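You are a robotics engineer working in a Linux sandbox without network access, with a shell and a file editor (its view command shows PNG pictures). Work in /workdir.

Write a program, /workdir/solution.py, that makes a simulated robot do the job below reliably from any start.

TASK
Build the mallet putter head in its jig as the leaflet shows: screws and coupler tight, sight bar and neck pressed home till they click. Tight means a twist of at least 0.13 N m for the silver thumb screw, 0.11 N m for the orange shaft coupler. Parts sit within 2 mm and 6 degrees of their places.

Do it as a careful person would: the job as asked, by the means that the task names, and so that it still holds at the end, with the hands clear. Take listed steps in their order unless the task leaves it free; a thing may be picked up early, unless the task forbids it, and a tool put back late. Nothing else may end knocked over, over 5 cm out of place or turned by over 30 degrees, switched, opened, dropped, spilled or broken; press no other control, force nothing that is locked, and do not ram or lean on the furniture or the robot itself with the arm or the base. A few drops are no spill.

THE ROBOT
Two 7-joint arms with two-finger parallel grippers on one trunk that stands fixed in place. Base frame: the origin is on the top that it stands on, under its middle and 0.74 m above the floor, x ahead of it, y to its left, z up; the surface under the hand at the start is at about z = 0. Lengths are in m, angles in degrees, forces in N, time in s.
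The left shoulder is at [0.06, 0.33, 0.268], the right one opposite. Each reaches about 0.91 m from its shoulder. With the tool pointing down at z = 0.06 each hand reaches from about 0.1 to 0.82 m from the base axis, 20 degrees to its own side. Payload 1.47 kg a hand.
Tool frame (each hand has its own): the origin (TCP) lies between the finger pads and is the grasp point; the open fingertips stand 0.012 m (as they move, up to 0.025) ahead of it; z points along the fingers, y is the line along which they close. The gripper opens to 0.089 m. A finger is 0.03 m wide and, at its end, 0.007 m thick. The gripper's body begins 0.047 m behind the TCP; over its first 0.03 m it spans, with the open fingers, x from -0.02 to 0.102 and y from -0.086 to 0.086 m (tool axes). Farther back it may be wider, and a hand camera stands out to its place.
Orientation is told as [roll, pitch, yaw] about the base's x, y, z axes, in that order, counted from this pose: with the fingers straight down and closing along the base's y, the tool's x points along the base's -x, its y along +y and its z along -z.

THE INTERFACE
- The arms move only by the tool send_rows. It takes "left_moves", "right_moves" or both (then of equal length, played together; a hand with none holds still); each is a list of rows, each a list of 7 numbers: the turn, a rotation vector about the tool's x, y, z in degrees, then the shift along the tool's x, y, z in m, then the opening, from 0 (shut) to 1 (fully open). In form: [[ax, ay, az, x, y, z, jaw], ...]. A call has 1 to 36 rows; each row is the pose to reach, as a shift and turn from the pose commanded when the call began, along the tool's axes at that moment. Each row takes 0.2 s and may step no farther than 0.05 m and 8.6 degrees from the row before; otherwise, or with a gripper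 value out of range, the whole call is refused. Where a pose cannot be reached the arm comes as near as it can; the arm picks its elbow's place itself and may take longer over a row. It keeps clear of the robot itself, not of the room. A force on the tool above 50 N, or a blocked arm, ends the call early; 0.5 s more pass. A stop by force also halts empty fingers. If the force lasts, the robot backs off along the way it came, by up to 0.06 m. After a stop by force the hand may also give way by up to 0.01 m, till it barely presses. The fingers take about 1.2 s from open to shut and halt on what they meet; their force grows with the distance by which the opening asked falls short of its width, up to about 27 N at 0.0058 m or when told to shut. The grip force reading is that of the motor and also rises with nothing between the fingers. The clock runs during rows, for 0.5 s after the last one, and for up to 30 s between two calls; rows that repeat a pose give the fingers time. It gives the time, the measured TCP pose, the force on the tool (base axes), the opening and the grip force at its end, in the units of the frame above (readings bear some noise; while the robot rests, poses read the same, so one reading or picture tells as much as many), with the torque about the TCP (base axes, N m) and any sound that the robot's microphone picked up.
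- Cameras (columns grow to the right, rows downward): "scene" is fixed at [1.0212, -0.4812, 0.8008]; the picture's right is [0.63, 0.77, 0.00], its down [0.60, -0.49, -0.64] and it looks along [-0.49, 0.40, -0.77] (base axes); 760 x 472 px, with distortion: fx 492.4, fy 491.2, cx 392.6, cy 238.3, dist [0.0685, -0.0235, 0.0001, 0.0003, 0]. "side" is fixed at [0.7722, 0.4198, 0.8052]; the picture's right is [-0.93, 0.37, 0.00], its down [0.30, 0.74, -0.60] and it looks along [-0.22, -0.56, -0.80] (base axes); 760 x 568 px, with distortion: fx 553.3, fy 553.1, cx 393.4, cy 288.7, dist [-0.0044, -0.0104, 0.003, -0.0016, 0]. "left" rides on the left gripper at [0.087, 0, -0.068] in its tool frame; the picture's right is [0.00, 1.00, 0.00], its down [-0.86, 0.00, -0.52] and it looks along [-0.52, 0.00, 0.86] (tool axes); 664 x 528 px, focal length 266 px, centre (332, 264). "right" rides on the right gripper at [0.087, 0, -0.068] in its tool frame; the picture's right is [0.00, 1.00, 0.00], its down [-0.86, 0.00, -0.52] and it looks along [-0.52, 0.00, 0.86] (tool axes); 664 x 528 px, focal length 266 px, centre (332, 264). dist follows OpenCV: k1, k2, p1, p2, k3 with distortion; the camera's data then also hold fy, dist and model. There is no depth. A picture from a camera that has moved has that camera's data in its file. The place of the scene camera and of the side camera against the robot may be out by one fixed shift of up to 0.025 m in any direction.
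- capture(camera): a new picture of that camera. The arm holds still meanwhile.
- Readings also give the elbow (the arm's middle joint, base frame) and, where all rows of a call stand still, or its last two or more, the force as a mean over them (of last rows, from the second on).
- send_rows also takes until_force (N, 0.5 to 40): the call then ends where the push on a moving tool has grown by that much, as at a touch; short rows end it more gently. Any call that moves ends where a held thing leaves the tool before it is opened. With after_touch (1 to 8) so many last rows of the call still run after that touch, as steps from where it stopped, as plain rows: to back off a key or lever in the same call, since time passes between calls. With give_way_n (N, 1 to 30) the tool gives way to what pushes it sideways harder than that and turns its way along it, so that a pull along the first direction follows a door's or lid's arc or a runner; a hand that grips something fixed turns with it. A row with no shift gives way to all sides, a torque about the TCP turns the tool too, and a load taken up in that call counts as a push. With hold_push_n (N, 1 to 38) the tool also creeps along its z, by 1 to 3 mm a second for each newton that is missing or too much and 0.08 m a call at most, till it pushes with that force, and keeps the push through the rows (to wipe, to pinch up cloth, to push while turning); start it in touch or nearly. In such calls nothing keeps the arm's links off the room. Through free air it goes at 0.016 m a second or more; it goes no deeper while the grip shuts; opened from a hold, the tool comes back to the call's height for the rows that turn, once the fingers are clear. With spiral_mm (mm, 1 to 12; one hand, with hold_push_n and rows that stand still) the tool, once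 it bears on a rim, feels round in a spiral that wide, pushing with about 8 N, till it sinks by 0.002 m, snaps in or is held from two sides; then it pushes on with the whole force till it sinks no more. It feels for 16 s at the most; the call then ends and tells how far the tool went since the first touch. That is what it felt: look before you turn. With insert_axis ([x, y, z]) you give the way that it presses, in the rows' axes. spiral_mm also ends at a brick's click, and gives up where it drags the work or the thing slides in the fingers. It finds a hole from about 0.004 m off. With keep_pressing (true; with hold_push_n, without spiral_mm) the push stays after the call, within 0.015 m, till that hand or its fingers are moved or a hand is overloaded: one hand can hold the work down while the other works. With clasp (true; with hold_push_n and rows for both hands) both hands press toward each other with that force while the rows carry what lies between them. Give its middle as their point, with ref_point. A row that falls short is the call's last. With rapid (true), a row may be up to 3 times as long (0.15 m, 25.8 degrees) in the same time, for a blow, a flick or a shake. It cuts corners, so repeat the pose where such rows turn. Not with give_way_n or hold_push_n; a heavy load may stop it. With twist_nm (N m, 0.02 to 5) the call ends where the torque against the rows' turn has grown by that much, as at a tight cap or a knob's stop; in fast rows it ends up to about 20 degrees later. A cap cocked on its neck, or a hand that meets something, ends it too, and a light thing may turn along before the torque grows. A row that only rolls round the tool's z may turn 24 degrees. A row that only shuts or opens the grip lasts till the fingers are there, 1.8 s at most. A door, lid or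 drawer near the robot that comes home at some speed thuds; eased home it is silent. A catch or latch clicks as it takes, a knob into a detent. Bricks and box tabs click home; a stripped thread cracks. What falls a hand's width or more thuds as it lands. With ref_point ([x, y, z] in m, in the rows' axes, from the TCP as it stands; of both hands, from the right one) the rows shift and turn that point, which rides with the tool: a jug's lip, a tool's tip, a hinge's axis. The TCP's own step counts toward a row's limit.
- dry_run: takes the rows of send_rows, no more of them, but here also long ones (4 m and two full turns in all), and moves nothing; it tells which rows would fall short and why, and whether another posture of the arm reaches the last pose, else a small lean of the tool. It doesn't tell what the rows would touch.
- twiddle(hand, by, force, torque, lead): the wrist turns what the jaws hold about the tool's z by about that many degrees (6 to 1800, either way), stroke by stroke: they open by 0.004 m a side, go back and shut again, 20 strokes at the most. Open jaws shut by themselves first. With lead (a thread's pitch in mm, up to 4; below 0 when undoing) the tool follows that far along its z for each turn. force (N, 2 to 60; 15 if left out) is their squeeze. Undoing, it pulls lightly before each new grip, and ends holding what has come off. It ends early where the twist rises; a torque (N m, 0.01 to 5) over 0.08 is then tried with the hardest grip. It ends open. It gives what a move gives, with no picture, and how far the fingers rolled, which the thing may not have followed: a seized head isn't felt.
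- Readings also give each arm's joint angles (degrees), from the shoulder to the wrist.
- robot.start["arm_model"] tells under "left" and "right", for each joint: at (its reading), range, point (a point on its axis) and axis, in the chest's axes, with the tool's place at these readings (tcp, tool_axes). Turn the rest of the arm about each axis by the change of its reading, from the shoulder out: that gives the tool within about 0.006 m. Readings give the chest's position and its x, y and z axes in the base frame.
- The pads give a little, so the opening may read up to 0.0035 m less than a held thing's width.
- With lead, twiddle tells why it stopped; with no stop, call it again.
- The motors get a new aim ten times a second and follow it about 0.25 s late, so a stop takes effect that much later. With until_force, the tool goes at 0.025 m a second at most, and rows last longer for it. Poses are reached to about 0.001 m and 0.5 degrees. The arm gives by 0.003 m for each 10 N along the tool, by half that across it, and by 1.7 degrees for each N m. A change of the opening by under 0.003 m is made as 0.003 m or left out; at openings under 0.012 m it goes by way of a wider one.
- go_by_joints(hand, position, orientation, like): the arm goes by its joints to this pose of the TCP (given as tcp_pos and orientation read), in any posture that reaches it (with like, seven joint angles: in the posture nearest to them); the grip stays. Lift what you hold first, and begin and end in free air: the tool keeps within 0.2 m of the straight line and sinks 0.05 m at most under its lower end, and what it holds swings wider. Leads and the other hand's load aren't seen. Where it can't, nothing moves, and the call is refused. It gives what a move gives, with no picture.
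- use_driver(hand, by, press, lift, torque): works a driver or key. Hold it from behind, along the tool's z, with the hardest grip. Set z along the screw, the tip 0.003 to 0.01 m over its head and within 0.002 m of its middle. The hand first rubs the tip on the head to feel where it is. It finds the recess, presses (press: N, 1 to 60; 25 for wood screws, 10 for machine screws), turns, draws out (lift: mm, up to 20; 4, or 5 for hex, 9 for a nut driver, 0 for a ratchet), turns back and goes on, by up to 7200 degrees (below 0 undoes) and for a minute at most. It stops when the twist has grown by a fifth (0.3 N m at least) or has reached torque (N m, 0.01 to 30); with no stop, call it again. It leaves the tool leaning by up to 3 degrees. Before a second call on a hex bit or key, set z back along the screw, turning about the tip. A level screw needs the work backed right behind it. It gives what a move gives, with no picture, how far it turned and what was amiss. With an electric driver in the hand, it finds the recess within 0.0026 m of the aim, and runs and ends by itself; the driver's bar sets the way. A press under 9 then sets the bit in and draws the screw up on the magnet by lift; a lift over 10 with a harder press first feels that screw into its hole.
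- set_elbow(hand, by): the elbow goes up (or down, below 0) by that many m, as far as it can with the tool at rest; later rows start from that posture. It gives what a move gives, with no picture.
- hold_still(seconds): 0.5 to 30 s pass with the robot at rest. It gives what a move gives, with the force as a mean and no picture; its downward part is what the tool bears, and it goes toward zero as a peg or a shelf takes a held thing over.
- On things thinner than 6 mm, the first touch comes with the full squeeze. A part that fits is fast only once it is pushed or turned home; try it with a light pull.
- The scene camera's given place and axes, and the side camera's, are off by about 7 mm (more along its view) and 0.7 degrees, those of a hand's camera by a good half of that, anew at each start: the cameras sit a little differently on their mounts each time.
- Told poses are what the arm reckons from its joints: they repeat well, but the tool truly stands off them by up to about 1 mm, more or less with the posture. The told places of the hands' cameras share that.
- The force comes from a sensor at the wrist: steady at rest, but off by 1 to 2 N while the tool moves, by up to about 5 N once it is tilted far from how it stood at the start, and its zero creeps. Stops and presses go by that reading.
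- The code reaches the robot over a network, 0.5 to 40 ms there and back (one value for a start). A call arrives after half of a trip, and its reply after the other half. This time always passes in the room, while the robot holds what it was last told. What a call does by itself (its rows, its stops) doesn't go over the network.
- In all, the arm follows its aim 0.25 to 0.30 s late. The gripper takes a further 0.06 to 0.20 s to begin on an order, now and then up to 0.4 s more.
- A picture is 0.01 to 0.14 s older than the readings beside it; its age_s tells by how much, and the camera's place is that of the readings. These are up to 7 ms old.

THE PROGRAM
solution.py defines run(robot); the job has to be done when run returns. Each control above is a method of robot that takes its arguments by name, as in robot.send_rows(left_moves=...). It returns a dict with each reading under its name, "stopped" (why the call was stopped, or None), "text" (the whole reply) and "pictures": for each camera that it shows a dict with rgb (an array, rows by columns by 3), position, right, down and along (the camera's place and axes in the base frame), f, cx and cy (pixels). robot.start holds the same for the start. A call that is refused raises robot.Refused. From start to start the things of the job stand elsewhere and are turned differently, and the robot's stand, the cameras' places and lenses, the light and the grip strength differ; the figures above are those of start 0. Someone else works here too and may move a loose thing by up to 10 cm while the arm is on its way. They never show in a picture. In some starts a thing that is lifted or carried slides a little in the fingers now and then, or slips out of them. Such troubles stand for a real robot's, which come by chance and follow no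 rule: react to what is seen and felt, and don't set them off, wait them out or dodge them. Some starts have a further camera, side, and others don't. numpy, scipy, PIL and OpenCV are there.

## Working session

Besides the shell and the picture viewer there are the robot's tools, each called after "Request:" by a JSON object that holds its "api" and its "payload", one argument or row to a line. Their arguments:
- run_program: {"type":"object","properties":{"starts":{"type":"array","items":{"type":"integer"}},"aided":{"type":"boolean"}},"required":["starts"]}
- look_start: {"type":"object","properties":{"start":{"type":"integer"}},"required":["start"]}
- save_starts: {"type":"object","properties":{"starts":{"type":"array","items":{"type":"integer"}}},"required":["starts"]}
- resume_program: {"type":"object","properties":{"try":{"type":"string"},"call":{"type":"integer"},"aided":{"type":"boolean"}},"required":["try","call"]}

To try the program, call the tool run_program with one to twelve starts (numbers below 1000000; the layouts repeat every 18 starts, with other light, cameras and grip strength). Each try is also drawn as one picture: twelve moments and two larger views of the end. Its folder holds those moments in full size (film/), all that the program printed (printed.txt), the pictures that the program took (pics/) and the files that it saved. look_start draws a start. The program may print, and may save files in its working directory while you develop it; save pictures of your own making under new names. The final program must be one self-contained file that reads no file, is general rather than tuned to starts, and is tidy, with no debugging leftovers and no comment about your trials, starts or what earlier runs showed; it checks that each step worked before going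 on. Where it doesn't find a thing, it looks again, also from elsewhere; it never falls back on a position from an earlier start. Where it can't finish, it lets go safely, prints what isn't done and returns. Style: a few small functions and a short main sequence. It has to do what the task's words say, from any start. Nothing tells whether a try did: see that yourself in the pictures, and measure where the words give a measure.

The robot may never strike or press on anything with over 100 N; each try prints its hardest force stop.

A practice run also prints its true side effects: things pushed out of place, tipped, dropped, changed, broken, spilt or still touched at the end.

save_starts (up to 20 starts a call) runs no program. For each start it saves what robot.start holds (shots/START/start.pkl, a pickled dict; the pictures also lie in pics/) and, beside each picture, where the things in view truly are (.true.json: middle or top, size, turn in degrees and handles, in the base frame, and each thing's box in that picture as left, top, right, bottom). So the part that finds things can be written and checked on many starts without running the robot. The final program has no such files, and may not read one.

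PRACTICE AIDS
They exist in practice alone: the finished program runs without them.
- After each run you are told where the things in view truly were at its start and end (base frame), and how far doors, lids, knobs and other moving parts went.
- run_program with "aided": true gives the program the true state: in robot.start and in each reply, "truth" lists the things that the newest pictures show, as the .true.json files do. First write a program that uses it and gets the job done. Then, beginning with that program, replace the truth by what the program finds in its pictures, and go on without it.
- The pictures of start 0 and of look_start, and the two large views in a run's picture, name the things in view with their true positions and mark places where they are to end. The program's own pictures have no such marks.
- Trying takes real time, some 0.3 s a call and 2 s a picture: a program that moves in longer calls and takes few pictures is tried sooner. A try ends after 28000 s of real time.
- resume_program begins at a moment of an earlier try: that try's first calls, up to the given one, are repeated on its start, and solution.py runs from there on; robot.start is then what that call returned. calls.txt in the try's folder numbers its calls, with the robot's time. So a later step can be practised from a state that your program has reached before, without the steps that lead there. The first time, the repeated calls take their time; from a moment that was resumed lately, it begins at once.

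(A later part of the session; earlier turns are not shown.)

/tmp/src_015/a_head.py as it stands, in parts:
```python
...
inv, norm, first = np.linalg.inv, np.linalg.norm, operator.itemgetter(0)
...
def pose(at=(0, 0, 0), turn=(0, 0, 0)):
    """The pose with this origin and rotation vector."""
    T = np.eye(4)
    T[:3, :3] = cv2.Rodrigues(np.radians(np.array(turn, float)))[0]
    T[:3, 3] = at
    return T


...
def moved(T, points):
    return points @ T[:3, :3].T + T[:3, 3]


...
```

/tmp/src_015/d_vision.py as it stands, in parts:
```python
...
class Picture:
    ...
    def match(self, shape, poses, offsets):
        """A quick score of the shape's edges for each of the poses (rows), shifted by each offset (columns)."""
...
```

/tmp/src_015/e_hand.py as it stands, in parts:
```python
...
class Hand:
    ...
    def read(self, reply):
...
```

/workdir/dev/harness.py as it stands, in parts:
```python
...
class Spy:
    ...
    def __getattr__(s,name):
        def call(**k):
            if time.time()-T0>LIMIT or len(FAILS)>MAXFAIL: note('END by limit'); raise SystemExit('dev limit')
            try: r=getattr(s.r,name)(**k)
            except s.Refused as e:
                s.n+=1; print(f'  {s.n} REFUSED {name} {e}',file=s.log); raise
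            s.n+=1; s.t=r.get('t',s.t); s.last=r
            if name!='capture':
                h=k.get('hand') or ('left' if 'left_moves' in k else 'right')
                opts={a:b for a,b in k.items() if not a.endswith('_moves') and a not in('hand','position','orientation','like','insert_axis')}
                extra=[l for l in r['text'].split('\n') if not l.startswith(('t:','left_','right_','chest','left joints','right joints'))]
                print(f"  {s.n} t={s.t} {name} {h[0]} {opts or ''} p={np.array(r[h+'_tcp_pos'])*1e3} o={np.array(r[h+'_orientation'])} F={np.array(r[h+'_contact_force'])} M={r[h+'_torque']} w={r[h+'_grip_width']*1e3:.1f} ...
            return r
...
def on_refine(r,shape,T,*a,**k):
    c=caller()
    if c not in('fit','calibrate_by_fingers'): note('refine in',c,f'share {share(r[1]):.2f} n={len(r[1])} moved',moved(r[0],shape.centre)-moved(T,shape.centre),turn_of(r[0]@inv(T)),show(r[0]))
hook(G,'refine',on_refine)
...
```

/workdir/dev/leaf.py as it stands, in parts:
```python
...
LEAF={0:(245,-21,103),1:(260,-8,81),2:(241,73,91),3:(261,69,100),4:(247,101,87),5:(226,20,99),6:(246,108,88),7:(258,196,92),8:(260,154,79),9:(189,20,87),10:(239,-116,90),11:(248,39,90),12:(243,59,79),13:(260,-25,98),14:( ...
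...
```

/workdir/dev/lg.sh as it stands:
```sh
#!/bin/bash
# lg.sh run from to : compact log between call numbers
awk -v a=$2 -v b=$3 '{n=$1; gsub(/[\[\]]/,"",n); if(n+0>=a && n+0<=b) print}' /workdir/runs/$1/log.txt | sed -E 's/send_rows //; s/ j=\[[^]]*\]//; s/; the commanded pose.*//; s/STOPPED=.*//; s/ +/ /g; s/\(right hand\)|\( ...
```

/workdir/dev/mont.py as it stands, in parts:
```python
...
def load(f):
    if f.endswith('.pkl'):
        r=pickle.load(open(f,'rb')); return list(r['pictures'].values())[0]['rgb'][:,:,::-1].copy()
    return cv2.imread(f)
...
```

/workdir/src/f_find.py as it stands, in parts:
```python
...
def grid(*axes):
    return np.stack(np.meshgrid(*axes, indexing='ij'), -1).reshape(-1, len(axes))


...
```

```bash
cd /workdir; dev/lg.sh 015_start22 462 500 260
```

```text
 462 t=978.7 l p=[583. 181.9 134.3] o=[ -0.1 -0.1 179.4] F=[-0.9 -1. 0.3] M=[0.15, -0.14, -0.01] w=88.4/0.0 
[463] refine in measure_base share 0.47 n=666 moved [-0.1 0.1 -0. ] [-0. -0. -0.2] [561.3 182.9 18.7] tilt 0.0 yaw -1.0
[463] check ferrule 0.78 [-0.3 0. 0. ] [0.4 0.1 0. ] home True
[463] CHECKPOINT placed ferrule t 978.7 real 1953 cpu 81
[463] grip coupler left 10.7 w33.7+8 tilt90 at[20.2 5. 16.8] final=False -> None
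 464 t=991.2 l p=[473.3 379.2 72.8] o=[ 0. 0.3 107.7] F=[-0.6 -0.8 0.3] M=[0.12, -0.11, 0.0] w=88.4/0.1 
 466 t=992.5 l p=[545.9 406.5 74.2] o=[ -0.2 -0.2 107.7] F=[-0.7 -1. 0.1] M=[0.15, -0.12, -0.01] w=88.4/0.0 
 468 t=993.7 l p=[523.9 326. 74.4] o=[ -0.2 -0.2 107.7] F=[-0.7 -1. 0. ] M=[0.16, -0.1, -0.02] w=88.4/0.1 
[469] locate coupler 1.51 [506.6 324.2 17.8] tilt 89.9 yaw -70.1 moved [-1.4 3. -0.9]
[469] grip coupler left 11.4 w19+5 tilt90 at[20.8 0. -7. ] final=False -> w19+8 tilt0 at[ 0. 0. 35.8] final=True
 470 t=1007.8 l p=[499.6 322. 64. ] o=[ 0. 0. -162.6] F=[-0.6 -0.8 0.2] M=[0.13, -0.09, -0.01] w=24.4/0.0 
 471 t=1009.5 l {'until_force': 5} p=[500.1 322.2 38.8] o=[ 0. 0. -162.7] F=[-0.8 -0.8 0.1] M=[0.12, -0.14, -0.01] w=24.4/0.2 
 472 t=1010.9 l p=[500.1 322.2 38.9] o=[ 0. 0. -162.7] F=[-0.8 -0.9 0.5] M=[0.12, -0.14, -0.02] w=17.6/28.1 
 473 t=1012.3 l p=[500.4 322.4 59.4] o=[ 0. 0. -162.7] F=[-0.8 -0.8 0. ] M=[0.12, -0.13, -0.01] w=17.6/27.4 
[473] CHECKPOINT picked coupler t 1012.3 real 2001 cpu 101
 474 t=1017.5 l p=[530. 140. 171.2] o=[ 21.2 43.2 104.8] F=[-0.3 -0.4 -0.1] M=[0.04, -0.04, 0.01] w=17.6/27.7 
 475 t=1019.7 r p=[550.3 32.3 247.3] o=[ 21.4 -42.8 75.4] F=[ 1. 1.6 -0.2] M=[-0.14, 0.08, 0.13] w=88.4/0.1 
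 476 t=1021.0 r p=[501.4 42.4 220.8] o=[ 20.8 -43. 75.4] F=[0.9 1.6 0.2] M=[-0.17, 0.06, 0.11] w=88.4/0.1 
 478 t=1022.2 r p=[579.2 42.3 199.2] o=[ 20.9 -42.9 75.4] F=[0.8 1.9 0.2] M=[-0.19, 0.06, 0.11] w=88.4/0.0 
 480 t=1023.5 r p=[539.5 74. 206.8] o=[ 20.9 -42.8 75.4] F=[0.9 1.8 0. ] M=[-0.18, 0.07, 0.12] w=88.4/0.0 
 482 t=1024.5 l p=[529.9 140.2 171.1] o=[ 21.2 43.2 104.8] F=[-0.5 -0.5 0.1] M=[0.07, -0.08, 0.04] w=17.6/28.0 
[482] refine in in_fingers share 0.63 n=673 moved [ 0.6 0. -1.4] [ 0. -0.4 -0.5] [ 7.4 0.2 19.5] tilt 89.6 yaw 4.9
[482] refine in in_fingers share 0.50 n=680 moved [-0.3 -0. -1.4] [-0.1 -7.5 -0.2] [ 6.6 0. 21.9] tilt 97.5 yaw -179.8
[482] refine in in_fingers share 0.36 n=672 moved [-0.3 0.1 -1.1] [-0.1 9. 0.3] [ 6.6 -0. 18.2] tilt 84.0 yaw -0.1
[482] refine in in_fingers share 0.63 n=673 moved [ 0.7 0. -4.3] [ 0. -0.4 -0.5] [ 7.5 0.2 19.6] tilt 89.6 yaw 5.3
[482] refine in in_fingers share 0.38 n=715 moved [-0.4 -0.1 -1.3] [-0. -4.4 -0.1] [ 6.7 -0.1 25.8] tilt 100.6 yaw 180.0
[482] refine in in_fingers share 0.25 n=685 moved [ 0.3 0.5 -0.2] [-0.2 -2.9 0.6] [ 7.9 0.3 18.7] tilt 72.1 yaw -0.1
[482] refine in in_fingers share 0.19 n=701 moved [-1.5 -0. -1. ] [-0. -2.8 1.1] [ 5.4 -0.3 25.2] tilt 87.2 yaw 0.4
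[482] refine in in_fingers share 0.37 n=717 moved [-0.1 -0.2 -3.7] [ 0.1 -3.6 0.3] [ 7.1 -0.3 26.6] tilt 101.4 yaw 180.0
[482] refine in in_fingers share 0.21 n=670 moved [-0.3 0.2 -1.4] [-0.1 -3.6 0.5] [ 7.4 0.1 20.2] tilt 71.4 yaw -0.0
[482] refine in in_fingers share 0.63 n=675 moved [-2.1 0. -1.2] [ 0. -0.5 -0.5] [ 7.7 0.2 19.7] tilt 89.5 yaw 4.4
[482] refine in in_fingers share 0.45 n=683 moved [-1.6 -0. -1.4] [ -0.1 -10.1 -0.3] [ 8.3 0.1 21.1] tilt 94.9 yaw -179.5
[482] refine in in_fingers share 0.56 n=675 moved [-2. -0.1 -1.7] [-0. 11.7 0.1] [ 7.8 -0.1 18.3] tilt 86.7 yaw -0.5
[482] refine in in_fingers share 0.62 n=675 moved [-2. 0. -4.1] [ 0. -0.4 -0.5] [ 7.8 0.2 19.8] tilt 89.6 yaw 5.0
[482] refine in in_fingers share 0.41 n=704 moved [-1.9 0.1 -2.5] [-0. -5.3 -0.4] [ 8.2 0.2 24.3] tilt 99.7 yaw 179.8
[482] refine in in_fingers share 0.32 n=701 moved [ 0.7 0.1 -0.6] [ 0.1 6.2 -0.3] [10.8 0.2 20.8] tilt 81.2 yaw 0.1
[482] refine in in_fingers share 0.30 n=705 moved [ 1. -0.1 -2.5] [ 0. -2.3 -0.2] [10.9 -0. 23.8] tilt 87.7 yaw 0.0
[482] refine in in_fingers share 0.35 n=717 moved [-2.2 -0.3 -3. ] [ 0.1 -3.7 0.4] [ 8. -0.4 27.3] tilt 101.3 yaw 179.9
[482] refine in in_fingers share 0.23 n=691 moved [ 0.1 0.6 -1.1] [-0.2 -3.7 0.9] [10.8 0.3 20.5] tilt 71.3 yaw 0.1
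[482] refine in in_fingers share 0.63 n=667 moved [ 3.1 -0. -1.6] [-0. -0. -0.3] [ 7. 0.1 19.4] tilt 90.0 yaw -26.5
[482] refine in in_fingers share 0.42 n=683 moved [ 1.4 -0. -1.6] [-0.2 -4.2 -0.6] [ 5.5 0.2 22.6] tilt 100.8 yaw -179.9
[482] refine in in_fingers share 0.24 n=675 moved [-0. 0.2 0.5] [ 0.1 -0.6 -0.4] [ 4.4 0.3 17. ] tilt 74.4 yaw 0.0
[482] refine in in_fingers share 0.20 n=697 moved [-0.3 0. 0.8] [-0. -2.2 0.3] [ 3.6 -0.1 24.2] tilt 87.8 yaw -0.0
[482] refine in in_fingers share 0.37 n=699 moved [ 1.3 0.1 -2.3] [ 0. -4.3 -0.1] [ 5.4 0.1 24.8] tilt 100.7 yaw 179.8
[482] refine in in_fingers share 0.27 n=673 moved [-0.5 0.3 -0.6] [-0.3 -2. 1.2] [ 4.1 -0. 18.5] tilt 73.0 yaw 0.0
[482] refine in in_fingers share 0.25 n=716 moved [-2. -0.1 -0.6] [0. 0.1 0.5] [ 1.9 -0.2 26.4] tilt 90.1 yaw 169.6
[482] refine in in_fingers share 0.17 n=717 moved [-0.8 -0. 0.6] [0.2 1.7 0.6] [ 3.7 -0.2 32.4] tilt 106.7 yaw -180.0
[482] refine in in_fingers share 0.19 n=683 moved [-0.5 -0.2 -0.9] [-0.1 -1.8 0.3] [ 4.1 -0.3 21.3] tilt 73.2 yaw 0.0
[482] in_fingers coupler 0.60 slid [ 0.6 0. -1.4] [ 0. -0.4 -0.5]
 483 t=1026.8 r p=[538.3 81.6 201.2] o=[ 21.8 -43. 75.1] F=[0.9 1.7 0. ] M=[-0.17, 0.07, 0.13] w=26.8/0.1 
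 484 t=1028.3 r {'until_force': 5} p=[534.4 95.6 187.2] o=[ 21.8 -43. 75.1] F=[0.9 1.7 0. ] M=[-0.16, 0.07, 0.12] w=26.8/0.0 
 485 t=1029.7 r p=[534.6 95.6 187.2] o=[ 21.8 -43.1 75.1] F=[1.6 1.6 0. ] M=[-0.09, 0.08, 0.2] w=17.6/28.4 
 486 t=1030.8 l p=[529.9 140.1 171. ] o=[ 20.9 43.2 104.6] F=[-0.5 -0.1 0.2] M=[0.03, -0.08, 0.04] w=23.6/0.0 
 487 t=1032.2 l p=[537.4 168.7 198.9] o=[ 20.9 43.2 104.6] F=[-0.4 -0.8 0.2] M=[0.09, -0.07, 0.03] w=23.6/0.1 
 488 t=1033.4 l p=[546.1 203.9 232.8] o=[ 20.9 43.2 104.6] F=[-0.2 -0.8 0.1] M=[0.08, -0.05, 0.02] w=23.6/0.0 
 489 t=1039.7 l p=[500.1 510.1 300.6] o=[ 0.1 0.1 -90.1] F=[-0.5 -0.8 0.2] M=[0.12, -0.08, 0.0] w=23.6/0.0 
 490 t=1043.4 r p=[636.2 35.8 109.7] o=[-16.5 -83.8 112.5] F=[0.6 1.3 1.6] M=[-0.27, 0.05, 0.13] w=17.6/27.6 stops so far: 1, the hardest at 60 N stopped in row 16 : the force on the tool passed its limit at 60 N (the readings are from after the stop)
[490] FAILED Failed('the right hand did not get where it was to go')
 491 t=1044.9 r p=[639.8 -9.1 113.2] o=[-16.4 -84.1 112.6] F=[ 1.3 2.2 -0.3] M=[0.0, -0.01, 0.2] w=17.6/27.6 stops so far: 1, the hardest at 60 N 
 492 t=1048.5 r p=[ 500.6 -229.2 300.8] o=[-0.2 0.1 90. ] F=[ 0.2 0.9 -0.5] M=[-0.12, 0.01, -0.02] w=17.6/27.5 stops so far: 1, the hardest at 60 N 
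[492] CHECKPOINT recovered t 1048.5 real 2056 cpu 102
 493 t=1051.5 r p=[623.3 44.5 47. ] o=[ 0.3 0. 89.9] F=[ 0.2 0.9 -0.5] M=[-0.13, 0.01, -0.02] w=17.6/28.1 stops so far: 1, the hardest at 60 N 
 494 t=1053.0 r {'until_force': 2.5} p=[625.7 45.2 35.3] o=[-0.1 0.1 89.9] F=[0.4 1. 0.2] M=[-0.12, 0.02, -0.02] w=17.6/28.5 stops so far: 1, the hardest at 60 N stopped in row 2 : FORCE
 495 t=1054.1 r p=[625.7 45.2 35.3] o=[-0.1 0.1 89.9] F=[0.3 0.9 0. ] M=[-0.14, 0.03, -0.02] w=26.8/0.1 stops so far: 1, the hardest at 60 N 
 496 t=1055.5 r p=[625.5 45.2 75.7] o=[-0.1 0.1 89.9] F=[0.3 1. 0.2] M=[-0.14, 0.03, -0.02] w=26.8/0.1 stops so far: 1, the hardest at 60 N 
[496] PUT ASIDE
 497 t=1058.2 r p=[ 499.8 -230.6 299.4] o=[ 0.1 -0.1 90. ] F=[0.3 1.1 0. ] M=[-0.16, 0.04, -0.02] w=26.8/0.0 stops so far: 1, the hardest at 60 N 
[497] grip coupler left 0.0 w19+8 tilt0 at[ 0. 0. 35.8] final=True -> None
 498 t=1062.4 l p=[554.6 0.4 71.1] o=[ -0.1 0.2 179.9] F=[-0.7 -0.8 0.4] M=[0.12, -0.12, -0.01] w=88.8/0.1 stops so far: 1, the hardest at 60 N 
 500 t=1064.2 l p=[556.5 90.2 104.7] o=[ -0.1 0. 179.9] F=[-0.7 -1. 0.2] M=[0.14, -0.11, -0.02] w=88.8/0.0 stops so far: 1, the hardest at 60 N 
```

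```bash
cd /workdir; sed -i "s/| sed -E 's\/send_rows \/\/;/| grep -v 'refine in in_fingers' | sed -E 's\/send_rows \/\/; s\/stops so far[^N]*N\/\/; s\/ M=\\\\[[^]]*\\\\]\/\/;/" dev/lg.sh; cat dev/lg.sh | cut -c1-400; sed -i "s/if c not in('fit','calibrate_by_fingers')/if c not in('fit','calibrate_by_fingers','in_fingers')/; s/'chest','left joints'/'chest','stops so far','left joints'/" dev/harness.py; dev/lg.sh 015_start21 255 500 170 | grep -v "^ [0-9]* t=.*w=88" | head -60
```

```text
#!/bin/bash
# lg.sh run from to : compact log between call numbers
awk -v a=$2 -v b=$3 '{n=$1; gsub(/[\[\]]/,"",n); if(n+0>=a && n+0<=b) print}' /workdir/runs/$1/log.txt | grep -v 'refine in in_fingers' | sed -E 's/send_rows //; s/stops so far[^N]*N//; s/ M=\[[^]]*\]//; s/ j=\[[^]]*\]//; s/; the commanded pose.*//; s/STOPPED=.*//; s/ +/ /g; s/\(right hand\)|\(left hand\)//; s/.force.: 15, .lead.: 0.8//; s/the force on the tool changed by as much as was asked/FORC
[256] locate crown 1.60 [ 501.4 -141.6 16. ] tilt 0.4 yaw 149.3 moved [ 0.2 -0.2 -0. ]
[256] grip crown right 0.0 w12+8 tilt0 at[-4. 0. 30.7] final=True -> None
 257 t=350.4 r p=[ 504.7 -143.5 71.6] o=[ 0. -0.2 149.6] F=[ 0. 0.1 -0.6] w=20.3/0.0 
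 258 t=352.2 r {'until_force': 5} p=[ 505. -143.4 46.7] o=[ 0. -0.2 149.6] F=[-0.3 0. -0.4] w=20.3/0.0 
 259 t=353.6 r p=[ 505.2 -143.7 46.8] o=[ 0.1 0.1 149.3] F=[-0.1 -0.3 -0.2] w=12.1/23.8 
 260 t=354.9 r p=[ 505.3 -143.2 67.1] o=[ 0. 0. 149.3] F=[ 0. 0.1 -1.4] w=12.1/24.1 
[260] CHECKPOINT picked crown t 354.9 real 686 cpu 49
[260] CHECKPOINT fetched crown t 354.9 real 686 cpu 49
 261 t=360.9 r p=[578.9 59.1 77.4] o=[ -0.1 0. -19.8] F=[-0.1 -0.1 -1. ] w=0.0/17.6 stopped in row 27 : the held thing left the tool
[261] FAILED Failed('the crown slipped out of the fingers')
 262 t=362.5 r p=[578.6 59.4 123.1] o=[ 0. -0.1 -19.9] F=[ 0.1 0.4 -0.7] w=0.0/18.2 
 263 t=369.6 r p=[ 500.4 -330.9 301.1] o=[-0.1 -0.1 90. ] F=[-0.1 0.1 -0.6] w=0.0/17.8 
[263] CHECKPOINT recovered t 369.6 real 709 cpu 49
[277] find crown 0.48 [584.3 45.8 23.1] tilt 15.1 yaw -27.9
[291] find crown 0.59 [591.7 50.7 32.9] tilt 33.1 yaw -35.2
[306] find crown 0.67 [594.2 34.7 21.2] tilt 32.0 yaw -25.0
[321] find crown 1.51 [590.8 42.8 21.2] tilt 24.8 yaw -30.0
[321] grip crown left 2.7 w12+8 tilt0 at[-4. 0. 30.7] final=True -> None
[327] locate crown 0.49 [597.2 43.7 34.4] tilt 40.9 yaw -35.9 moved [ 8.1 1.5 12.7]
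[327] FAILED Failed('the crown is no longer where it was')
[329] CHECKPOINT recovered t 558.1 real 1394 cpu 502
[343] find crown 0.89 [591.1 43.1 23.3] tilt 26.4 yaw -29.3
[357] find crown 0.65 [583.9 47.5 27.1] tilt 32.5 yaw 144.3
[372] find crown 0.67 [596.1 40.3 21.5] tilt 151.0 yaw -21.8
[387] find crown 1.51 [590.9 42.8 21.5] tilt 24.7 yaw -30.1
[387] grip crown left 2.7 w12+8 tilt0 at[-4. 0. 30.7] final=True -> None
[393] locate crown 0.50 [597.3 43.6 34.7] tilt 41.7 yaw -36.5 moved [ 8.3 1.3 12.7]
[393] FAILED Failed('the crown is no longer where it was')
[395] CHECKPOINT recovered t 745.0 real 1944 cpu 862
[409] find crown 1.21 [590.9 43. 21. ] tilt 24.5 yaw -29.8
[409] grip crown left 2.7 w12+8 tilt0 at[-4. 0. 30.7] final=True -> None
[415] locate crown 0.50 [589.3 44.6 30.7] tilt 34.8 yaw 148.3 moved [ 4. -0.7 6.6]
[415] FAILED Failed('the crown is no longer where it was')
[417] CHECKPOINT recovered t 804.8 real 2035 cpu 899
[431] find crown 1.19 [590.9 43.6 21.9] tilt 25.7 yaw -30.1
[431] grip crown left 2.9 w12+8 tilt0 at[-4. 0. 30.7] final=True -> None
[437] locate crown 1.37 [590.7 43. 21.5] tilt 25.1 yaw -30.0 moved [-0.3 -0.5 -0.4]
[437] grip crown left 2.8 w12+8 tilt0 at[-4. 0. 30.7] final=True -> None
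 438 t=861.5 l p=[604.2 42.9 107.3] o=[ 9.8 -17.2 151. ] F=[-0.1 0.5 0.4] w=20.3/0.1 the left upper arm leant on something, up to 53 N hardest press of base, trunk or arm
[438] FAILED Failed('the left hand did not get where it was to go')
 439 t=863.1 l p=[620.2 43. 150.6] o=[ 9.8 -17.2 151. ] F=[-0.2 0.6 0.3] w=20.3/0.0 the left upper arm leant on something, up to 21 N hardest press of base, trunk or arm 
 440 t=867.5 l p=[499.6 409.3 299.4] o=[ 0.1 0. -90.2] F=[-0.5 0.6 0.7] w=20.3/0.1 the left upper arm leant on something, up to 13 N hardest press of base, trunk or arm s
[440] CHECKPOINT recovered t 867.5 real 2136 cpu 935
[440] grip crown left 2.8 w12+8 tilt0 at[-4. 0. 30.7] final=True -> None
[446] locate crown 0.49 [597. 43.7 34.4] tilt 40.5 yaw -35.6 moved [ 7.9 1.4 12.4]
[446] FAILED Failed('the crown is no longer where it was')
[448] CHECKPOINT recovered t 883.1 real 2156 cpu 937
[462] find crown 1.23 [591. 43.4 21.8] tilt 25.6 yaw -30.1
[462] grip crown left 2.9 w12+8 tilt0 at[-4. 0. 30.7] final=True -> None
[468] locate crown 1.37 [590.8 42.9 21.2] tilt 25.1 yaw -30.0 moved [-0.3 -0.4 -0.7]
[468] grip crown left 2.8 w12+8 tilt0 at[-4. 0. 30.7] final=True -> None
 469 t=929.4 l p=[603.6 45.1 106.8] o=[ 10. -17.4 151.1] F=[-0.4 0.7 0.2] w=20.3/0.0 the left upper arm leant on something, up to 50 N hardest press of base, trunk or arm
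[469] FAILED Failed('the left hand did not get where it was to go')
 470 t=931.0 l p=[618.6 45.3 148.9] o=[ 10. -17.4 151.1] F=[ 0.3 0.6 -0.4] w=20.3/0.0 hardest press of base, trunk or arm so far: 51 N stops so far: 2 
 471 t=935.5 l p=[500.1 409.3 299.6] o=[ -0.1 -0.1 -90.1] F=[-0.4 0.2 0.3] w=20.3/0.0 hardest press of base, trunk or arm so far: 51 N stops so far: 2 
[471] CHECKPOINT recovered t 935.5 real 2235 cpu 958
[471] grip crown left 2.8 w12+8 tilt0 at[-4. 0. 30.7] final=True -> None
[477] locate crown 0.48 [582.2 47.6 23.3] tilt 11.4 yaw 154.5 moved [-4.9 2.5 1.1]
[477] FAILED Failed('the crown is no longer where it was')
[479] CHECKPOINT recovered t 951.0 real 2256 cpu 960
```

View /workdir/runs/015_start21/film.png

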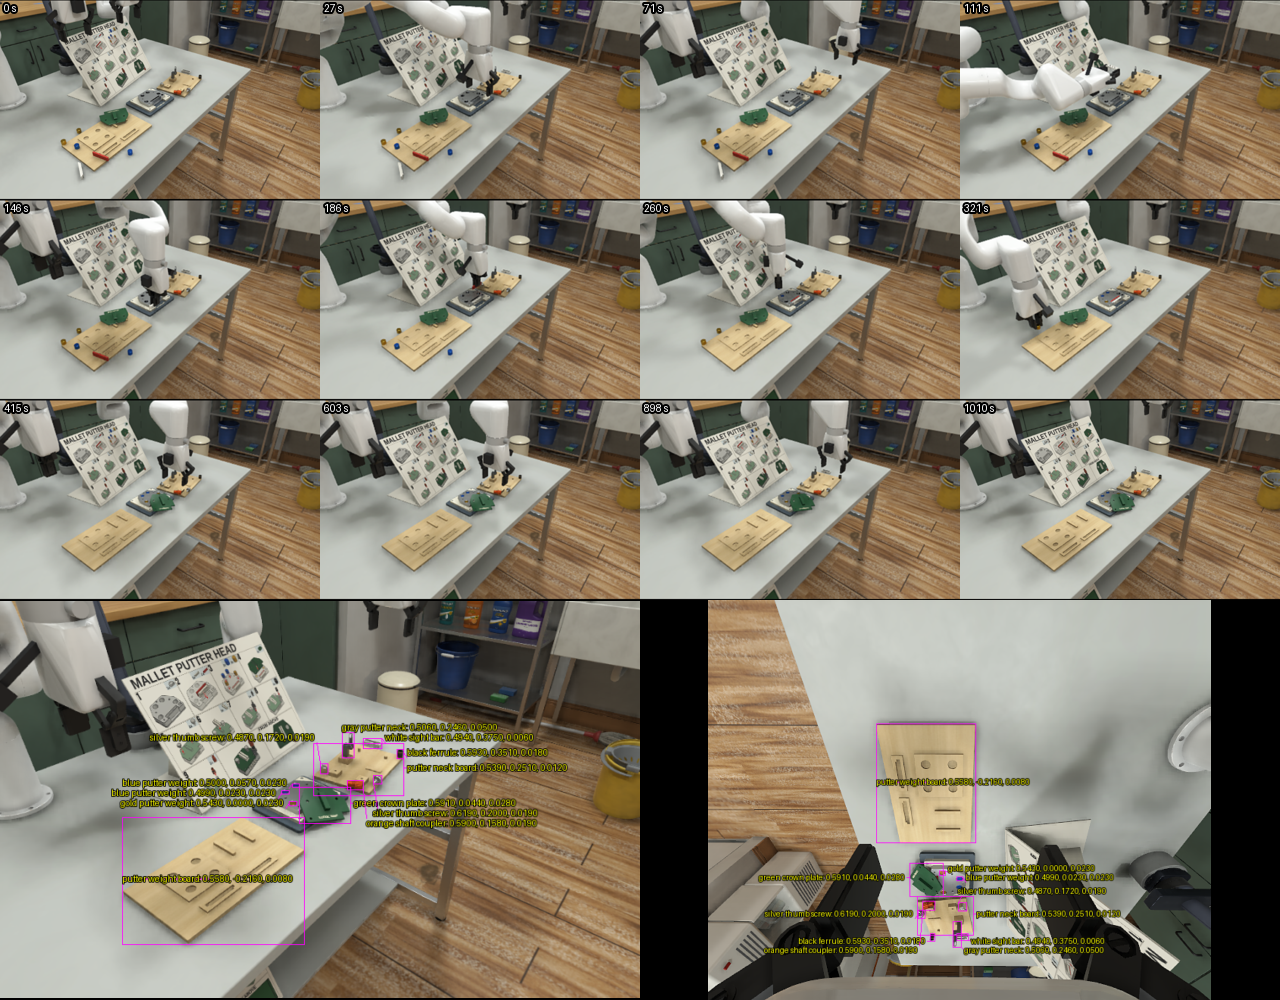

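```bash
cd /workdir; grep -E "^  (43[0-9]|440|46[3-9]) " runs/015_start21/log.txt | sed -E 's/ M=\[[^]]*\]//' | cut -c1-330; grep -l "leant" runs/01[2345]_*/log.txt; python3 - <<'E'
import pickle
s=pickle.load(open('/workdir/shots/3/start.pkl','rb'))
for j in s['arm_model']['left']['joints'] if isinstance(s['arm_model']['left'],dict) and 'joints' in s['arm_model']['left'] else [s['arm_model']['left']]: print(j)
E
```

```text
  430 t=818.2 send_rows l  p=[619.7 224.2 129.6] o=[ -0.1   0.1 -90. ] F=[-0.4  0.5  0. ] w=88.7/0.0 j=[ -4  25  17 100  -9  55 106] 
  432 t=852.5 send_rows l  p=[508.   37.2  85.5] o=[ -0.2   0.1 152.3] F=[-0.1  0.2  0.3] w=88.7/0.1 j=[ -3  28  40 111 -24  48  22] 
  434 t=854.3 send_rows l  p=[549.9 116.6  83.4] o=[  0.2  -0.1 152.4] F=[-0.3  0.5 -0.1] w=88.7/0.0 j=[-11  28  38 111 -23  48  11] 
  436 t=856.1 send_rows l  p=[590.8  44.8  85.9] o=[  0.1  -0.1 152.4] F=[-0.6  0.4  0.2] w=88.7/0.1 j=[  0  40  36  92 -27  56  17] 
  438 t=861.5 send_rows l  p=[604.2  42.9 107.3] o=[  9.8 -17.2 151. ] F=[-0.1  0.5  0.4] w=20.3/0.1 j=[  7  58  35  54 -18  90   7] the left upper arm leant on something, up to 53 N hardest press of base, trunk or arm so far: 51 N stops so far: 1 stopped in row 7 (left hand): the arm was blocked (upper arm on something outside)
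  439 t=863.1 send_rows l  p=[620.2  43.  150.6] o=[  9.8 -17.2 151. ] F=[-0.2  0.6  0.3] w=20.3/0.0 j=[ 14  64  33  32 -19 103   4] the left upper arm leant on something, up to 21 N hardest press of base, trunk or arm so far: 51 N stops so far: 1 
  440 t=867.5 send_rows l  p=[499.6 409.3 299.4] o=[  0.1   0.  -90.2] F=[-0.5  0.6  0.7] w=20.3/0.1 j=[-24  -6  13 112   1  74  78] the left upper arm leant on something, up to 13 N hardest press of base, trunk or arm so far: 51 N stops so far: 1 
  463 t=919.6 send_rows l  p=[507.9  36.8  85. ] o=[  0.   -0.1 152.4] F=[-0.2  0.3  0.1] w=88.7/0.1 j=[-10  32  48 110 -31  51  26] hardest press of base, trunk or arm so far: 51 N stops so far: 1 
  465 t=921.4 send_rows l  p=[549.8 116.6  84.1] o=[  0.   -0.1 152.5] F=[-0.6  0.7  0.2] w=88.7/0.1 j=[-18  31  47 110 -30  50  16] hardest press of base, trunk or arm so far: 51 N stops so far: 1 
  467 t=923.9 send_rows l  p=[590.8  45.4  85.2] o=[  0.    0.  152.5] F=[-0.3  0.4  0.1] w=88.7/0.0 j=[ -4  42  42  92 -32  58  20] hardest press of base, trunk or arm so far: 51 N stops so far: 1 
  469 t=929.4 send_rows l  p=[603.6  45.1 106.8] o=[ 10.  -17.4 151.1] F=[-0.4  0.7  0.2] w=20.3/0.0 j=[  4  60  42  54 -24  91   9] the left upper arm leant on something, up to 50 N hardest press of base, trunk or arm so far: 51 N stops so far: 2 stopped in row 7 (left hand): the arm was blocked (upper arm on something outside)
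runs/012_start0/log.txt
runs/015_start21/log.txt
{'at': [80.01, -19.44, -55.13, 122.43, -16.89, 69.81, -147.54], 'range': [[-175.0, 175.0], [-116.0, 118.0], [-175.0, 175.0], [-3.0, 181.0], [-175.0, 175.0], [-95.0, 178.0], [-175.0, 175.0]], 'point': [[0.06, 0.33, 0.0], [0.06, 0.33, 0.0], [0.0431, 0.426, 0.2763], [0.0904, 0.4056, 0.2863], [0.3953, 0.2384, 0.2377], [0.3953, 0.2384, 0.2377], [0.4595, 0.1976, 0.1408]], 'axis': [[0.0, 0.0, -1.0], [0.9848, 0.1735, 0.0], [0.0577, -0.3278, -0.943], [0.4288, 0.8611, -0.2731], [-0.7919, 0.5038, 0.345], [0.5367, 0.8438, -0.0003], [0.0001, 0.0003, 1.0]], 'slides': [False, False, False, False, False, False, False], 'tcp': [0.4594, 0.1975, -0.009], 'tool_axes': [[-1.0, 0.0, 0.0001], [0.0, 1.0, -0.0003], [-0.0001, -0.0003, -1.0]]}
```

```bash
cd /workdir; grep "leant" runs/012_start0/log.txt | sed -E 's/ M=\[[^]]*\]//' | cut -c1-300 | head -8; python3 - <<'E'
import json,glob
for f in glob.glob('/workdir/shots/3/pics/*true.json'):
    for t in json.load(open(f))['things']:
        if 'leaflet' in t['name']: print(f,t)
E
ls runs/015_start21/film; python3 - <<'E'
import cv2
a=cv2.imread('/workdir/shots/3/pics/000_scene.png'); print(a.shape)
import glob; print(glob.glob('/workdir/shots/3/pics/*.png'))
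E
```

```text
  640 t=1699.9 send_rows r  p=[253.  -26.4  65.9] o=[  0.1   0.2 179.2] F=[ 1.9 -0.8  1.9] w=0.0/22.2 j=[ 25  -3  32 151   3  31  56] the left upper arm leant on something, up to 6 N 
  646 t=1710.3 send_rows r  p=[614.3 102.6 130.9] o=[ 0.   0.2 90. ] F=[-0.3  0.5  1. ] w=0.0/21.9 j=[ 32  58  14  44 -12  78 132] the right upper arm leant on something, up to 48 N hardest press of base, trunk or arm so far: 48 N 
  648 t=1711.9 send_rows r  p=[470.3  47.4 127.6] o=[-0.2  0.  90.1] F=[-0.3  0.4  1.2] w=0.0/22.1 j=[ 24  23  20 104 -10  53 139] the right upper arm leant on something, up to 44 N hardest press of base, trunk or arm so far: 48 N 
/workdir/shots/3/pics/000_side.true.json {'name': 'putter leaflet', 'centre': [0.261, 0.069, 0.133], 'size': [0.42, 0.193, 0.265], 'yaw': 100.0, 'tilt': 0, 'foot_top_z': [0.0, 0.265], 'box': [435, 124, 745, 385]}
/workdir/shots/3/pics/000_scene.true.json {'name': 'putter leaflet', 'centre': [0.261, 0.069, 0.133], 'size': [0.42, 0.193, 0.265], 'yaw': 100.0, 'tilt': 0, 'foot_top_z': [0.0, 0.265], 'box': [313, 81, 462, 256]}
/workdir/shots/3/pics/000_right.true.json {'name': 'putter leaflet', 'centre': [0.261, 0.069, 0.133], 'size': [0.42, 0.193, 0.265], 'yaw': 100.0, 'tilt': 0, 'foot_top_z': [0.0, 0.265]}
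/workdir/shots/3/pics/000_left.true.json {'name': 'putter leaflet', 'centre': [0.261, 0.069, 0.133], 'size': [0.42, 0.193, 0.265], 'yaw': 100.0, 'tilt': 0, 'foot_top_z': [0.0, 0.265], 'box': [0, 0, 447, 119]}
00_0s.png
01_27s.png
02_71s.png
03_111s.png
04_146s.png
05_186s.png
06_260s.png
07_321s.png
08_415s.png
09_603s.png
10_898s.png
11_1010s.png
(472, 760, 3)
['/workdir/shots/3/pics/000_scene.png', '/workdir/shots/3/pics/000_left.png', '/workdir/shots/3/pics/000_right.png', '/workdir/shots/3/pics/000_side.png']
```

```bash
cd /workdir; cat > dev/upper.py <<'E'
exec(open('/workdir/dev/leaf.py').read().split("if __name__")[0])
def dist(side,j,lay,top):
    h,p=np.radians(-side*j[0]),np.radians(j[1]); d=np.array([np.sin(p)*np.cos(h),np.sin(p)*np.sin(h),np.cos(p)])
    A=np.array([60,330*side,268])+np.linspace(0,293,60)[:,None]*d
    x,y,a=LEAF[lay]; E=moved(pose((x,y,0),(0,0,a-90)),grid([top],np.linspace(-210,210,85),[265]))
    D=norm(A[:,None]-E,axis=2); return D.min(),np.linspace(0,293,60)[D.min(1).argmin()]
if __name__=='__main__':
  for d in sorted(glob.glob('/workdir/runs/01[45]_*'))+['/workdir/runs/012_start0']:
    lay=int(d.split('start')[1])%18; out=[]; hit=[]
    for l in open(d+'/log.txt'):
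        m=re.match(r'\s+(\d+) t=\S+ \w+ (\w) .* j=\[(.*?)\]',l)
        if m:
            j=np.array(m[3].split(),float); D,s=dist(1 if m[2]=='l' else -1,j,lay,float(sys.argv[1])); e=(round(D),int(s),m[2]+m[1],int(j[0]),int(j[1]),int(j[2]))
            (hit if 'leant' in l else out).append(e)
    print(d[-11:],lay,*sorted(out)[:2],'HIT'*bool(hit),*hit[:3])
E
python3 dev/upper.py -96; python3 dev/upper.py -40 | grep "HIT\|start2[2368]"
```

```text
014_start12 12 (107, 84, 'l36', 20, 40, 18) (109, 89, 'l116', 46, 43, -17) 
014_start20 2 (77, 54, 'l273', 13, 40, 21) (78, 54, 'l99', 20, 37, 11) 
014_start22 4 (54, 99, 'l105', 32, 63, 14) (55, 99, 'l59', 33, 63, 13) 
014_start25 7 (44, 94, 'l65', 24, 67, 21) (44, 94, 'l66', 23, 67, 21) 
014_start26 8 (65, 119, 'l558', 23, 63, 38) (95, 94, 'l270', -3, 47, 11) 
014_start28 10 (56, 59, 'r244', -9, 51, 54) (60, 59, 'r254', -10, 47, 56) 
014_start31 13 (84, 134, 'r9', 34, 59, 18) (99, 124, 'r151', 14, 56, 36) 
014_start32 14 (79, 79, 'l36', 27, 47, 17) (91, 64, 'l132', 6, 40, 28) 
014_start34 16 (94, 84, 'r222', -106, -48, 132) (94, 84, 'r223', -106, -48, 132) 
014_start35 17 (85, 94, 'l136', 42, 58, -5) (104, 74, 'r634', 62, 38, -27) 
015_start18 0 (123, 104, 'r71', 17, 43, 18) (128, 99, 'r81', 13, 41, 19) 
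015_start19 1 (99, 109, 'r9', 34, 58, 19) (101, 109, 'r609', 40, 53, 3) 
015_start21 3 (56, 84, 'l264', 38, 58, 2) (56, 84, 'l374', 35, 59, 11) HIT (76, 64, 'l438', 7, 58, 35) (65, 74, 'l439', 14, 64, 33) (100, 0, 'l440', -24, -6, 13)
015_start22 4 (55, 99, 'l59', 33, 63, 13) (62, 89, 'l66', 27, 57, 15) 
015_start23 5 (80, 144, 'r118', 51, 62, -9) (87, 139, 'r128', 50, 59, -9) 
015_start24 6 (76, 64, 'l353', 25, 43, 9) (80, 54, 'l265', 5, 37, 27) 
015_start27 9 (85, 59, 'l36', 32, 46, 18) (94, 44, 'l44', 19, 42, 17) 
015_start29 11 (100, 69, 'l36', 21, 40, 18) (110, 54, 'l44', 10, 33, 16) 
015_start32 14 (73, 84, 'l366', 41, 54, -12) (74, 84, 'l361', 38, 52, -11) 
015_start33 15 (79, 124, 'r112', 44, 59, -10) (82, 124, 'r9', 36, 59, 14) 
/012_start0 0 (80, 139, 'r593', 25, 62, 35) (89, 134, 'r504', 26, 58, 24) HIT (162, 0, 'r640', 25, -3, 32) (88, 134, 'r646', 32, 58, 14) (150, 59, 'r648', 24, 23, 20)
014_start22 4 (83, 148, 'l105', 32, 63, 14) (83, 153, 'l59', 33, 63, 13) 
014_start26 8 (90, 168, 'l558', 23, 63, 38) (133, 139, 'l562', -1, 47, 45) 
014_start28 10 (92, 104, 'r244', -9, 51, 54) (99, 99, 'r254', -10, 47, 56) 
015_start21 3 (70, 119, 'l480', 28, 61, 30) (71, 119, 'l470', 11, 64, 39) HIT (85, 109, 'l438', 7, 58, 35) (69, 119, 'l439', 14, 64, 33) (139, 0, 'l440', -24, -6, 13)
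015_start22 4 (83, 153, 'l59', 33, 63, 13) (94, 134, 'l66', 27, 57, 15) 
015_start23 5 (107, 178, 'r118', 51, 62, -9) (114, 173, 'r128', 50, 59, -9) 
/012_start0 0 (104, 188, 'r593', 25, 62, 35) (117, 178, 'r504', 26, 58, 24) HIT (216, 0, 'r640', 25, -3, 32) (118, 178, 'r646', 32, 58, 14) (200, 79, 'r648', 24, 23, 20)
```

```bash
cd /workdir; python3 - <<'E'
import cv2,numpy as np,glob
print(glob.glob('runs/015_start21/*.png')[-3:], [f for f in glob.glob('runs/015_start21/pics/*') if 'side' in f or 'scene' in f][:8])
a=cv2.imread('runs/015_start21/film/09_603s.png'); b=cv2.imread('shots/3/pics/000_side.png'); print(a.shape,b.shape)
a=cv2.resize(a,(760,int(a.shape[0]*760/a.shape[1])))
im=np.zeros((max(a.shape[0],b.shape[0]),1520,3),np.uint8); im[:a.shape[0],:760]=a; im[:b.shape[0],760:]=b
cv2.imwrite('v/a.png',im)
E
```

```text
['runs/015_start21/p187.png', 'runs/015_start21/p26.png', 'runs/015_start21/p357.png'] ['runs/015_start21/pics/000_scene.png', 'runs/015_start21/pics/000_scene.json', 'runs/015_start21/pics/000_side.json', 'runs/015_start21/pics/000_side.png']
(400, 640, 3) (568, 760, 3)
```

View /workdir/v/a.png

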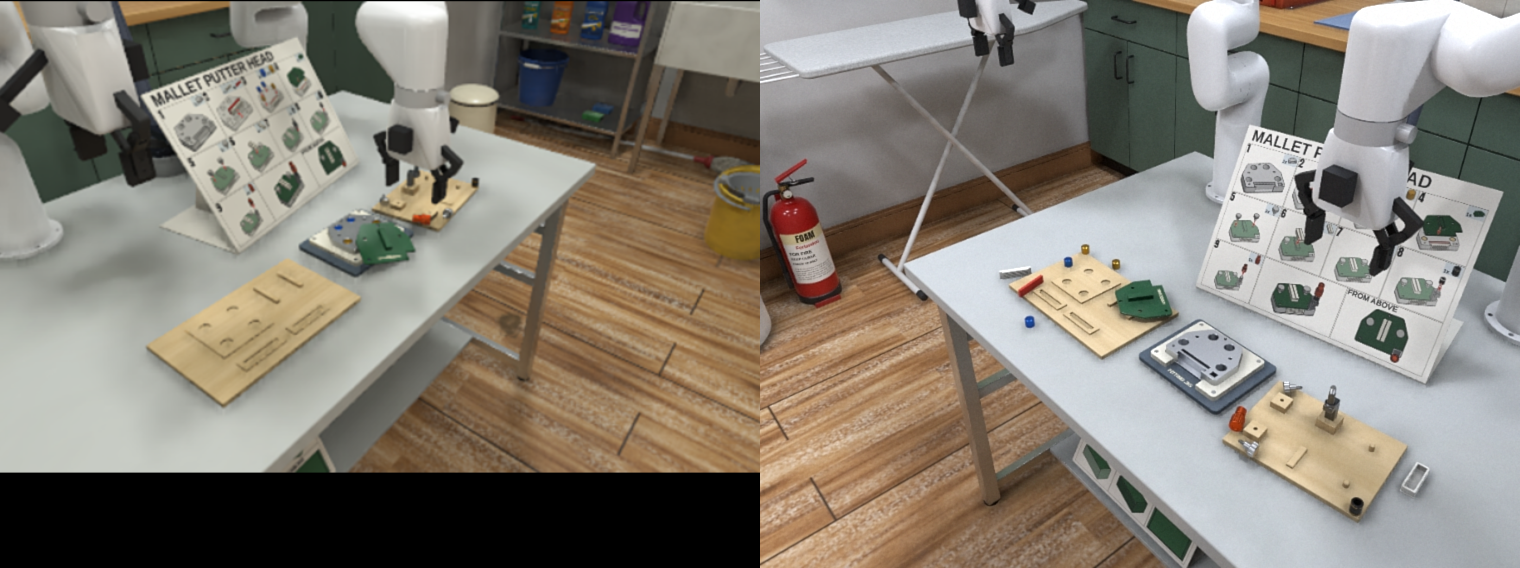

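```bash
cd /workdir; dev/lg.sh 015_start19 488 556 165 | grep -v "^ [0-9]* t=.*w=88" | grep -v CHECKP; echo; dev/lg.sh 015_start32 352 385 165 | grep -v "^ [0-9]* t=.*w=88" | grep -v CHECKP
```

```text
[492] locate coupler 1.54 [544.5 271.2 19.5] tilt 90.2 yaw -136.5 moved [3.3 1.3 0.8]
[492] grip coupler left 10.3 w19+8 tilt90 at[-22.3 0. -7. ] final=False -> w19+8 tilt0 at[ 0. 0. 35.8] final=True
 493 t=1093.5 l p=[558.4 273.3 65.3] o=[ 15.4 -0.2 126.6] F=[ 0.3 0. -1. ] w=27.3/0.1 
 494 t=1095.3 l {'until_force': 5} p=[553. 269.2 41.3] o=[ 15.4 -0.2 126.5] F=[ 0.4 0.2 -1.1] w=27.3/0.1 
 495 t=1096.6 l p=[554.1 269.5 44.9] o=[ 15.1 -0.1 126.6] F=[-1.1 0.1 5.4] w=14.9/24.7 
 496 t=1099.0 l p=[554.3 269.7 46.3] o=[ 15.3 -0.2 126.6] F=[ 0.3 0.3 -1.2] w=26.7/0.0 
[496] FAILED Failed('the fingers missed the coupler')
 497 t=1100.4 l p=[562.3 276.1 85.2] o=[ 15.1 0. 126.6] F=[ 0.6 -0.2 -1.3] w=26.7/0.2 
 498 t=1105.1 l p=[499.7 460.5 299.8] o=[ 0. 0. -89.9] F=[ 0.4 -0.1 -1.3] w=26.7/0.0 
[512] find coupler 1.48 [547.1 273.5 17.6] tilt 89.1 yaw 64.8
[512] grip coupler left 7.3 w19+5 tilt90 at[-20.8 0. -7. ] final=False -> w19+8 tilt0 at[ 0. 0. 35.8] final=True
[518] locate coupler 1.45 [547.9 272.6 19.2] tilt 91.5 yaw -28.9 moved [ 0.9 -0.8 0.9]
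[518] grip coupler left 7.0 w19+5 tilt90 at[-20.8 0. -7. ] final=False -> w19+8 tilt0 at[ 0. 0. 35.8] final=True
 519 t=1138.4 l p=[551.8 266.6 64.5] o=[ -0.1 0.2 126.6] F=[ 0.5 -0.5 -1.3] w=23.9/0.1 
 520 t=1140.2 l {'until_force': 5} p=[552. 267.1 39.4] o=[ -0.1 0.2 126.7] F=[ 0.1 0. -0.8] w=23.9/0.0 
 521 t=1141.5 l p=[551.9 267.3 39.5] o=[ -0.2 -0.1 126.4] F=[ 0.4 -0.1 -0.8] w=17.7/25.1 
 522 t=1142.8 l p=[551.6 267.4 59.1] o=[ -0.2 -0.1 126.4] F=[ 0.1 -0.2 -1.6] w=17.7/24.7 
 523 t=1144.4 l p=[551.6 259.2 154.3] o=[ 1. 1.6 132.4] F=[ 0.4 0. -0.9] w=0.0/19.8 heard: thud stopped in row 6 : the held thing left the tool
[523] FAILED Failed('the coupler slipped out of the fingers')
 524 t=1145.9 l p=[550.9 260.2 199.2] o=[ 0.9 1.7 132.3] F=[ 0.3 -0.1 -1.2] w=0.0/20.2 
 525 t=1150.4 l p=[500. 460.6 300.5] o=[ 0.2 0. -90.2] F=[ 0. -0.2 -0.9] w=0.0/20.2 
[539] find coupler 1.62 [553.4 290.4 17.8] tilt 89.2 yaw 52.1
[539] grip coupler left 7.6 w19+8 tilt90 at[20.8 0. -7. ] final=False -> w19+8 tilt0 at[ 0. 0. 35.8] final=True
[545] locate coupler 0.27 [552.4 288.8 22.4] tilt 103.8 yaw 144.0 moved [-0.1 0.3 0.3]
[545] FAILED Failed('the coupler is no longer where it was')

 352 t=693.7 r p=[517.1 -46.9 107.2] o=[ 0.3 -0.1 -150.2] F=[-0.1 -0.6 -0.6] w=29.6/0.1 
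 353 t=697.5 r p=[ 500.2 -379.6 300.6] o=[ 0.1 0.2 90.1] F=[-0.3 -0.5 -0.4] w=29.6/0.0 
[353] grip thumb screw left 12.2 w26.5+8 tilt90 at[20.6 -9. 13.2] final=False -> None
[359] locate thumb screw 1.23 [615.5 113.7 22.7] tilt 99.5 yaw 8.1 moved [ 0.8 -0.5 1. ]
[359] grip thumb screw left 11.5 w9.6+8 tilt96 at[-20.7 0. -2.7] final=False -> w19.4+8 tilt0 at[ 0. 0. 43.1] final=True
 360 t=718.1 l p=[617.5 90.6 62.5] o=[ -29.6 4.4 -169.8] F=[ 0.5 -1.2 0.2] w=17.7/0.1 
 361 t=719.9 l {'until_force': 5} p=[616.6 104. 40.8] o=[ -29.6 4.4 -169.8] F=[-0.2 -1.2 -0.1] w=17.7/0.0 
 362 t=721.2 l p=[616.6 103.9 41. ] o=[ -29.6 4.4 -169.8] F=[ 0.2 -1.5 0.6] w=0.0/22.0 
 363 t=722.6 l p=[616.6 103.9 40.9] o=[ -29.6 4.4 -169.8] F=[-0.3 -1.4 0.1] w=18.1/0.0 
[363] FAILED Failed('the fingers missed the thumb screw')
 364 t=724.0 l p=[617.4 81.3 80. ] o=[ -29.6 4.4 -169.8] F=[ 0.2 -0.9 -0.2] w=18.1/0.0 
 365 t=728.2 l p=[499.5 359.1 300. ] o=[ 0. 0.1 -90.2] F=[-0.2 -0.3 -0.1] w=18.1/0.1 
[379] find thumb screw 1.36 [610.8 120. 10.8] tilt 67.0 yaw -156.1
[379] grip thumb screw left 19.9 w19.4+8 tilt60 at[19.3 0. 33.4] final=False -> None
[385] locate thumb screw 1.35 [610.7 119.9 9.8] tilt 64.8 yaw -154.1 moved [ 0.2 -0.2 -0.5]
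[385] grip thumb screw left 20.6 w19.4+8 tilt60 at[20.6 0. 34.2] final=False -> None
```

```bash
cd /workdir; python3 - <<'E'
import re,glob,collections
for d in sorted(glob.glob('runs/015_*')):
    L=open(d+'/log.txt').read()
    print(d[-2:],'spiral',L.count('spiral_mm'),'pressed',len(re.findall(r'\] pressed',L)),'aside',L.count('PUT ASIDE'),'checks',[f'{float(s):.2f}' for s in re.findall(r'\] check \D+ (\d\.\d+)',L) if float(s)<0.9], 'low locate',[(a,b) for a,b in re.findall(r'\] locate (\D+) (\d\.\d+)',L) if float(b)<1.1 and 'crown' not in a])
    for m in re.finditer(r'\[(\d+)\] in_fingers (\D+) (\S+) slid \[(.*?)\] \[(.*?)\]',L):
        s=[float(x) for x in m[4].split()]; t=[float(x) for x in m[5].split()]
        if sum(x*x for x in s)**.5>2.2 or sum(x*x for x in t)**.5>8 or float(m[3])<.25: print('    ',m[0])
E
```

```text
18 spiral 2 pressed 6 aside 0 checks ['0.69'] low locate []
19 spiral 2 pressed 7 aside 1 checks ['0.85'] low locate [('coupler', '0.27')]
21 spiral 0 pressed 6 aside 0 checks ['0.75'] low locate []
22 spiral 2 pressed 6 aside 3 checks ['0.78'] low locate []
     [74] in_fingers face insert 0.41 slid [-2.6 -0.2  5.9] [ 0.4 -1.3  0.4]
23 spiral 2 pressed 6 aside 2 checks ['0.74'] low locate []
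     [287] in_fingers crown 0.40 slid [-0.2  0.3  4.6] [0.  1.8 0.1]
24 spiral 2 pressed 6 aside 1 checks ['0.73'] low locate []
27 spiral 0 pressed 1 aside 0 checks [] low locate []
29 spiral 2 pressed 6 aside 1 checks ['0.76'] low locate []
32 spiral 2 pressed 6 aside 2 checks ['0.61'] low locate [('thumb screw', '1.09')]
33 spiral 6 pressed 6 aside 4 checks ['0.83', '0.63'] low locate []
```

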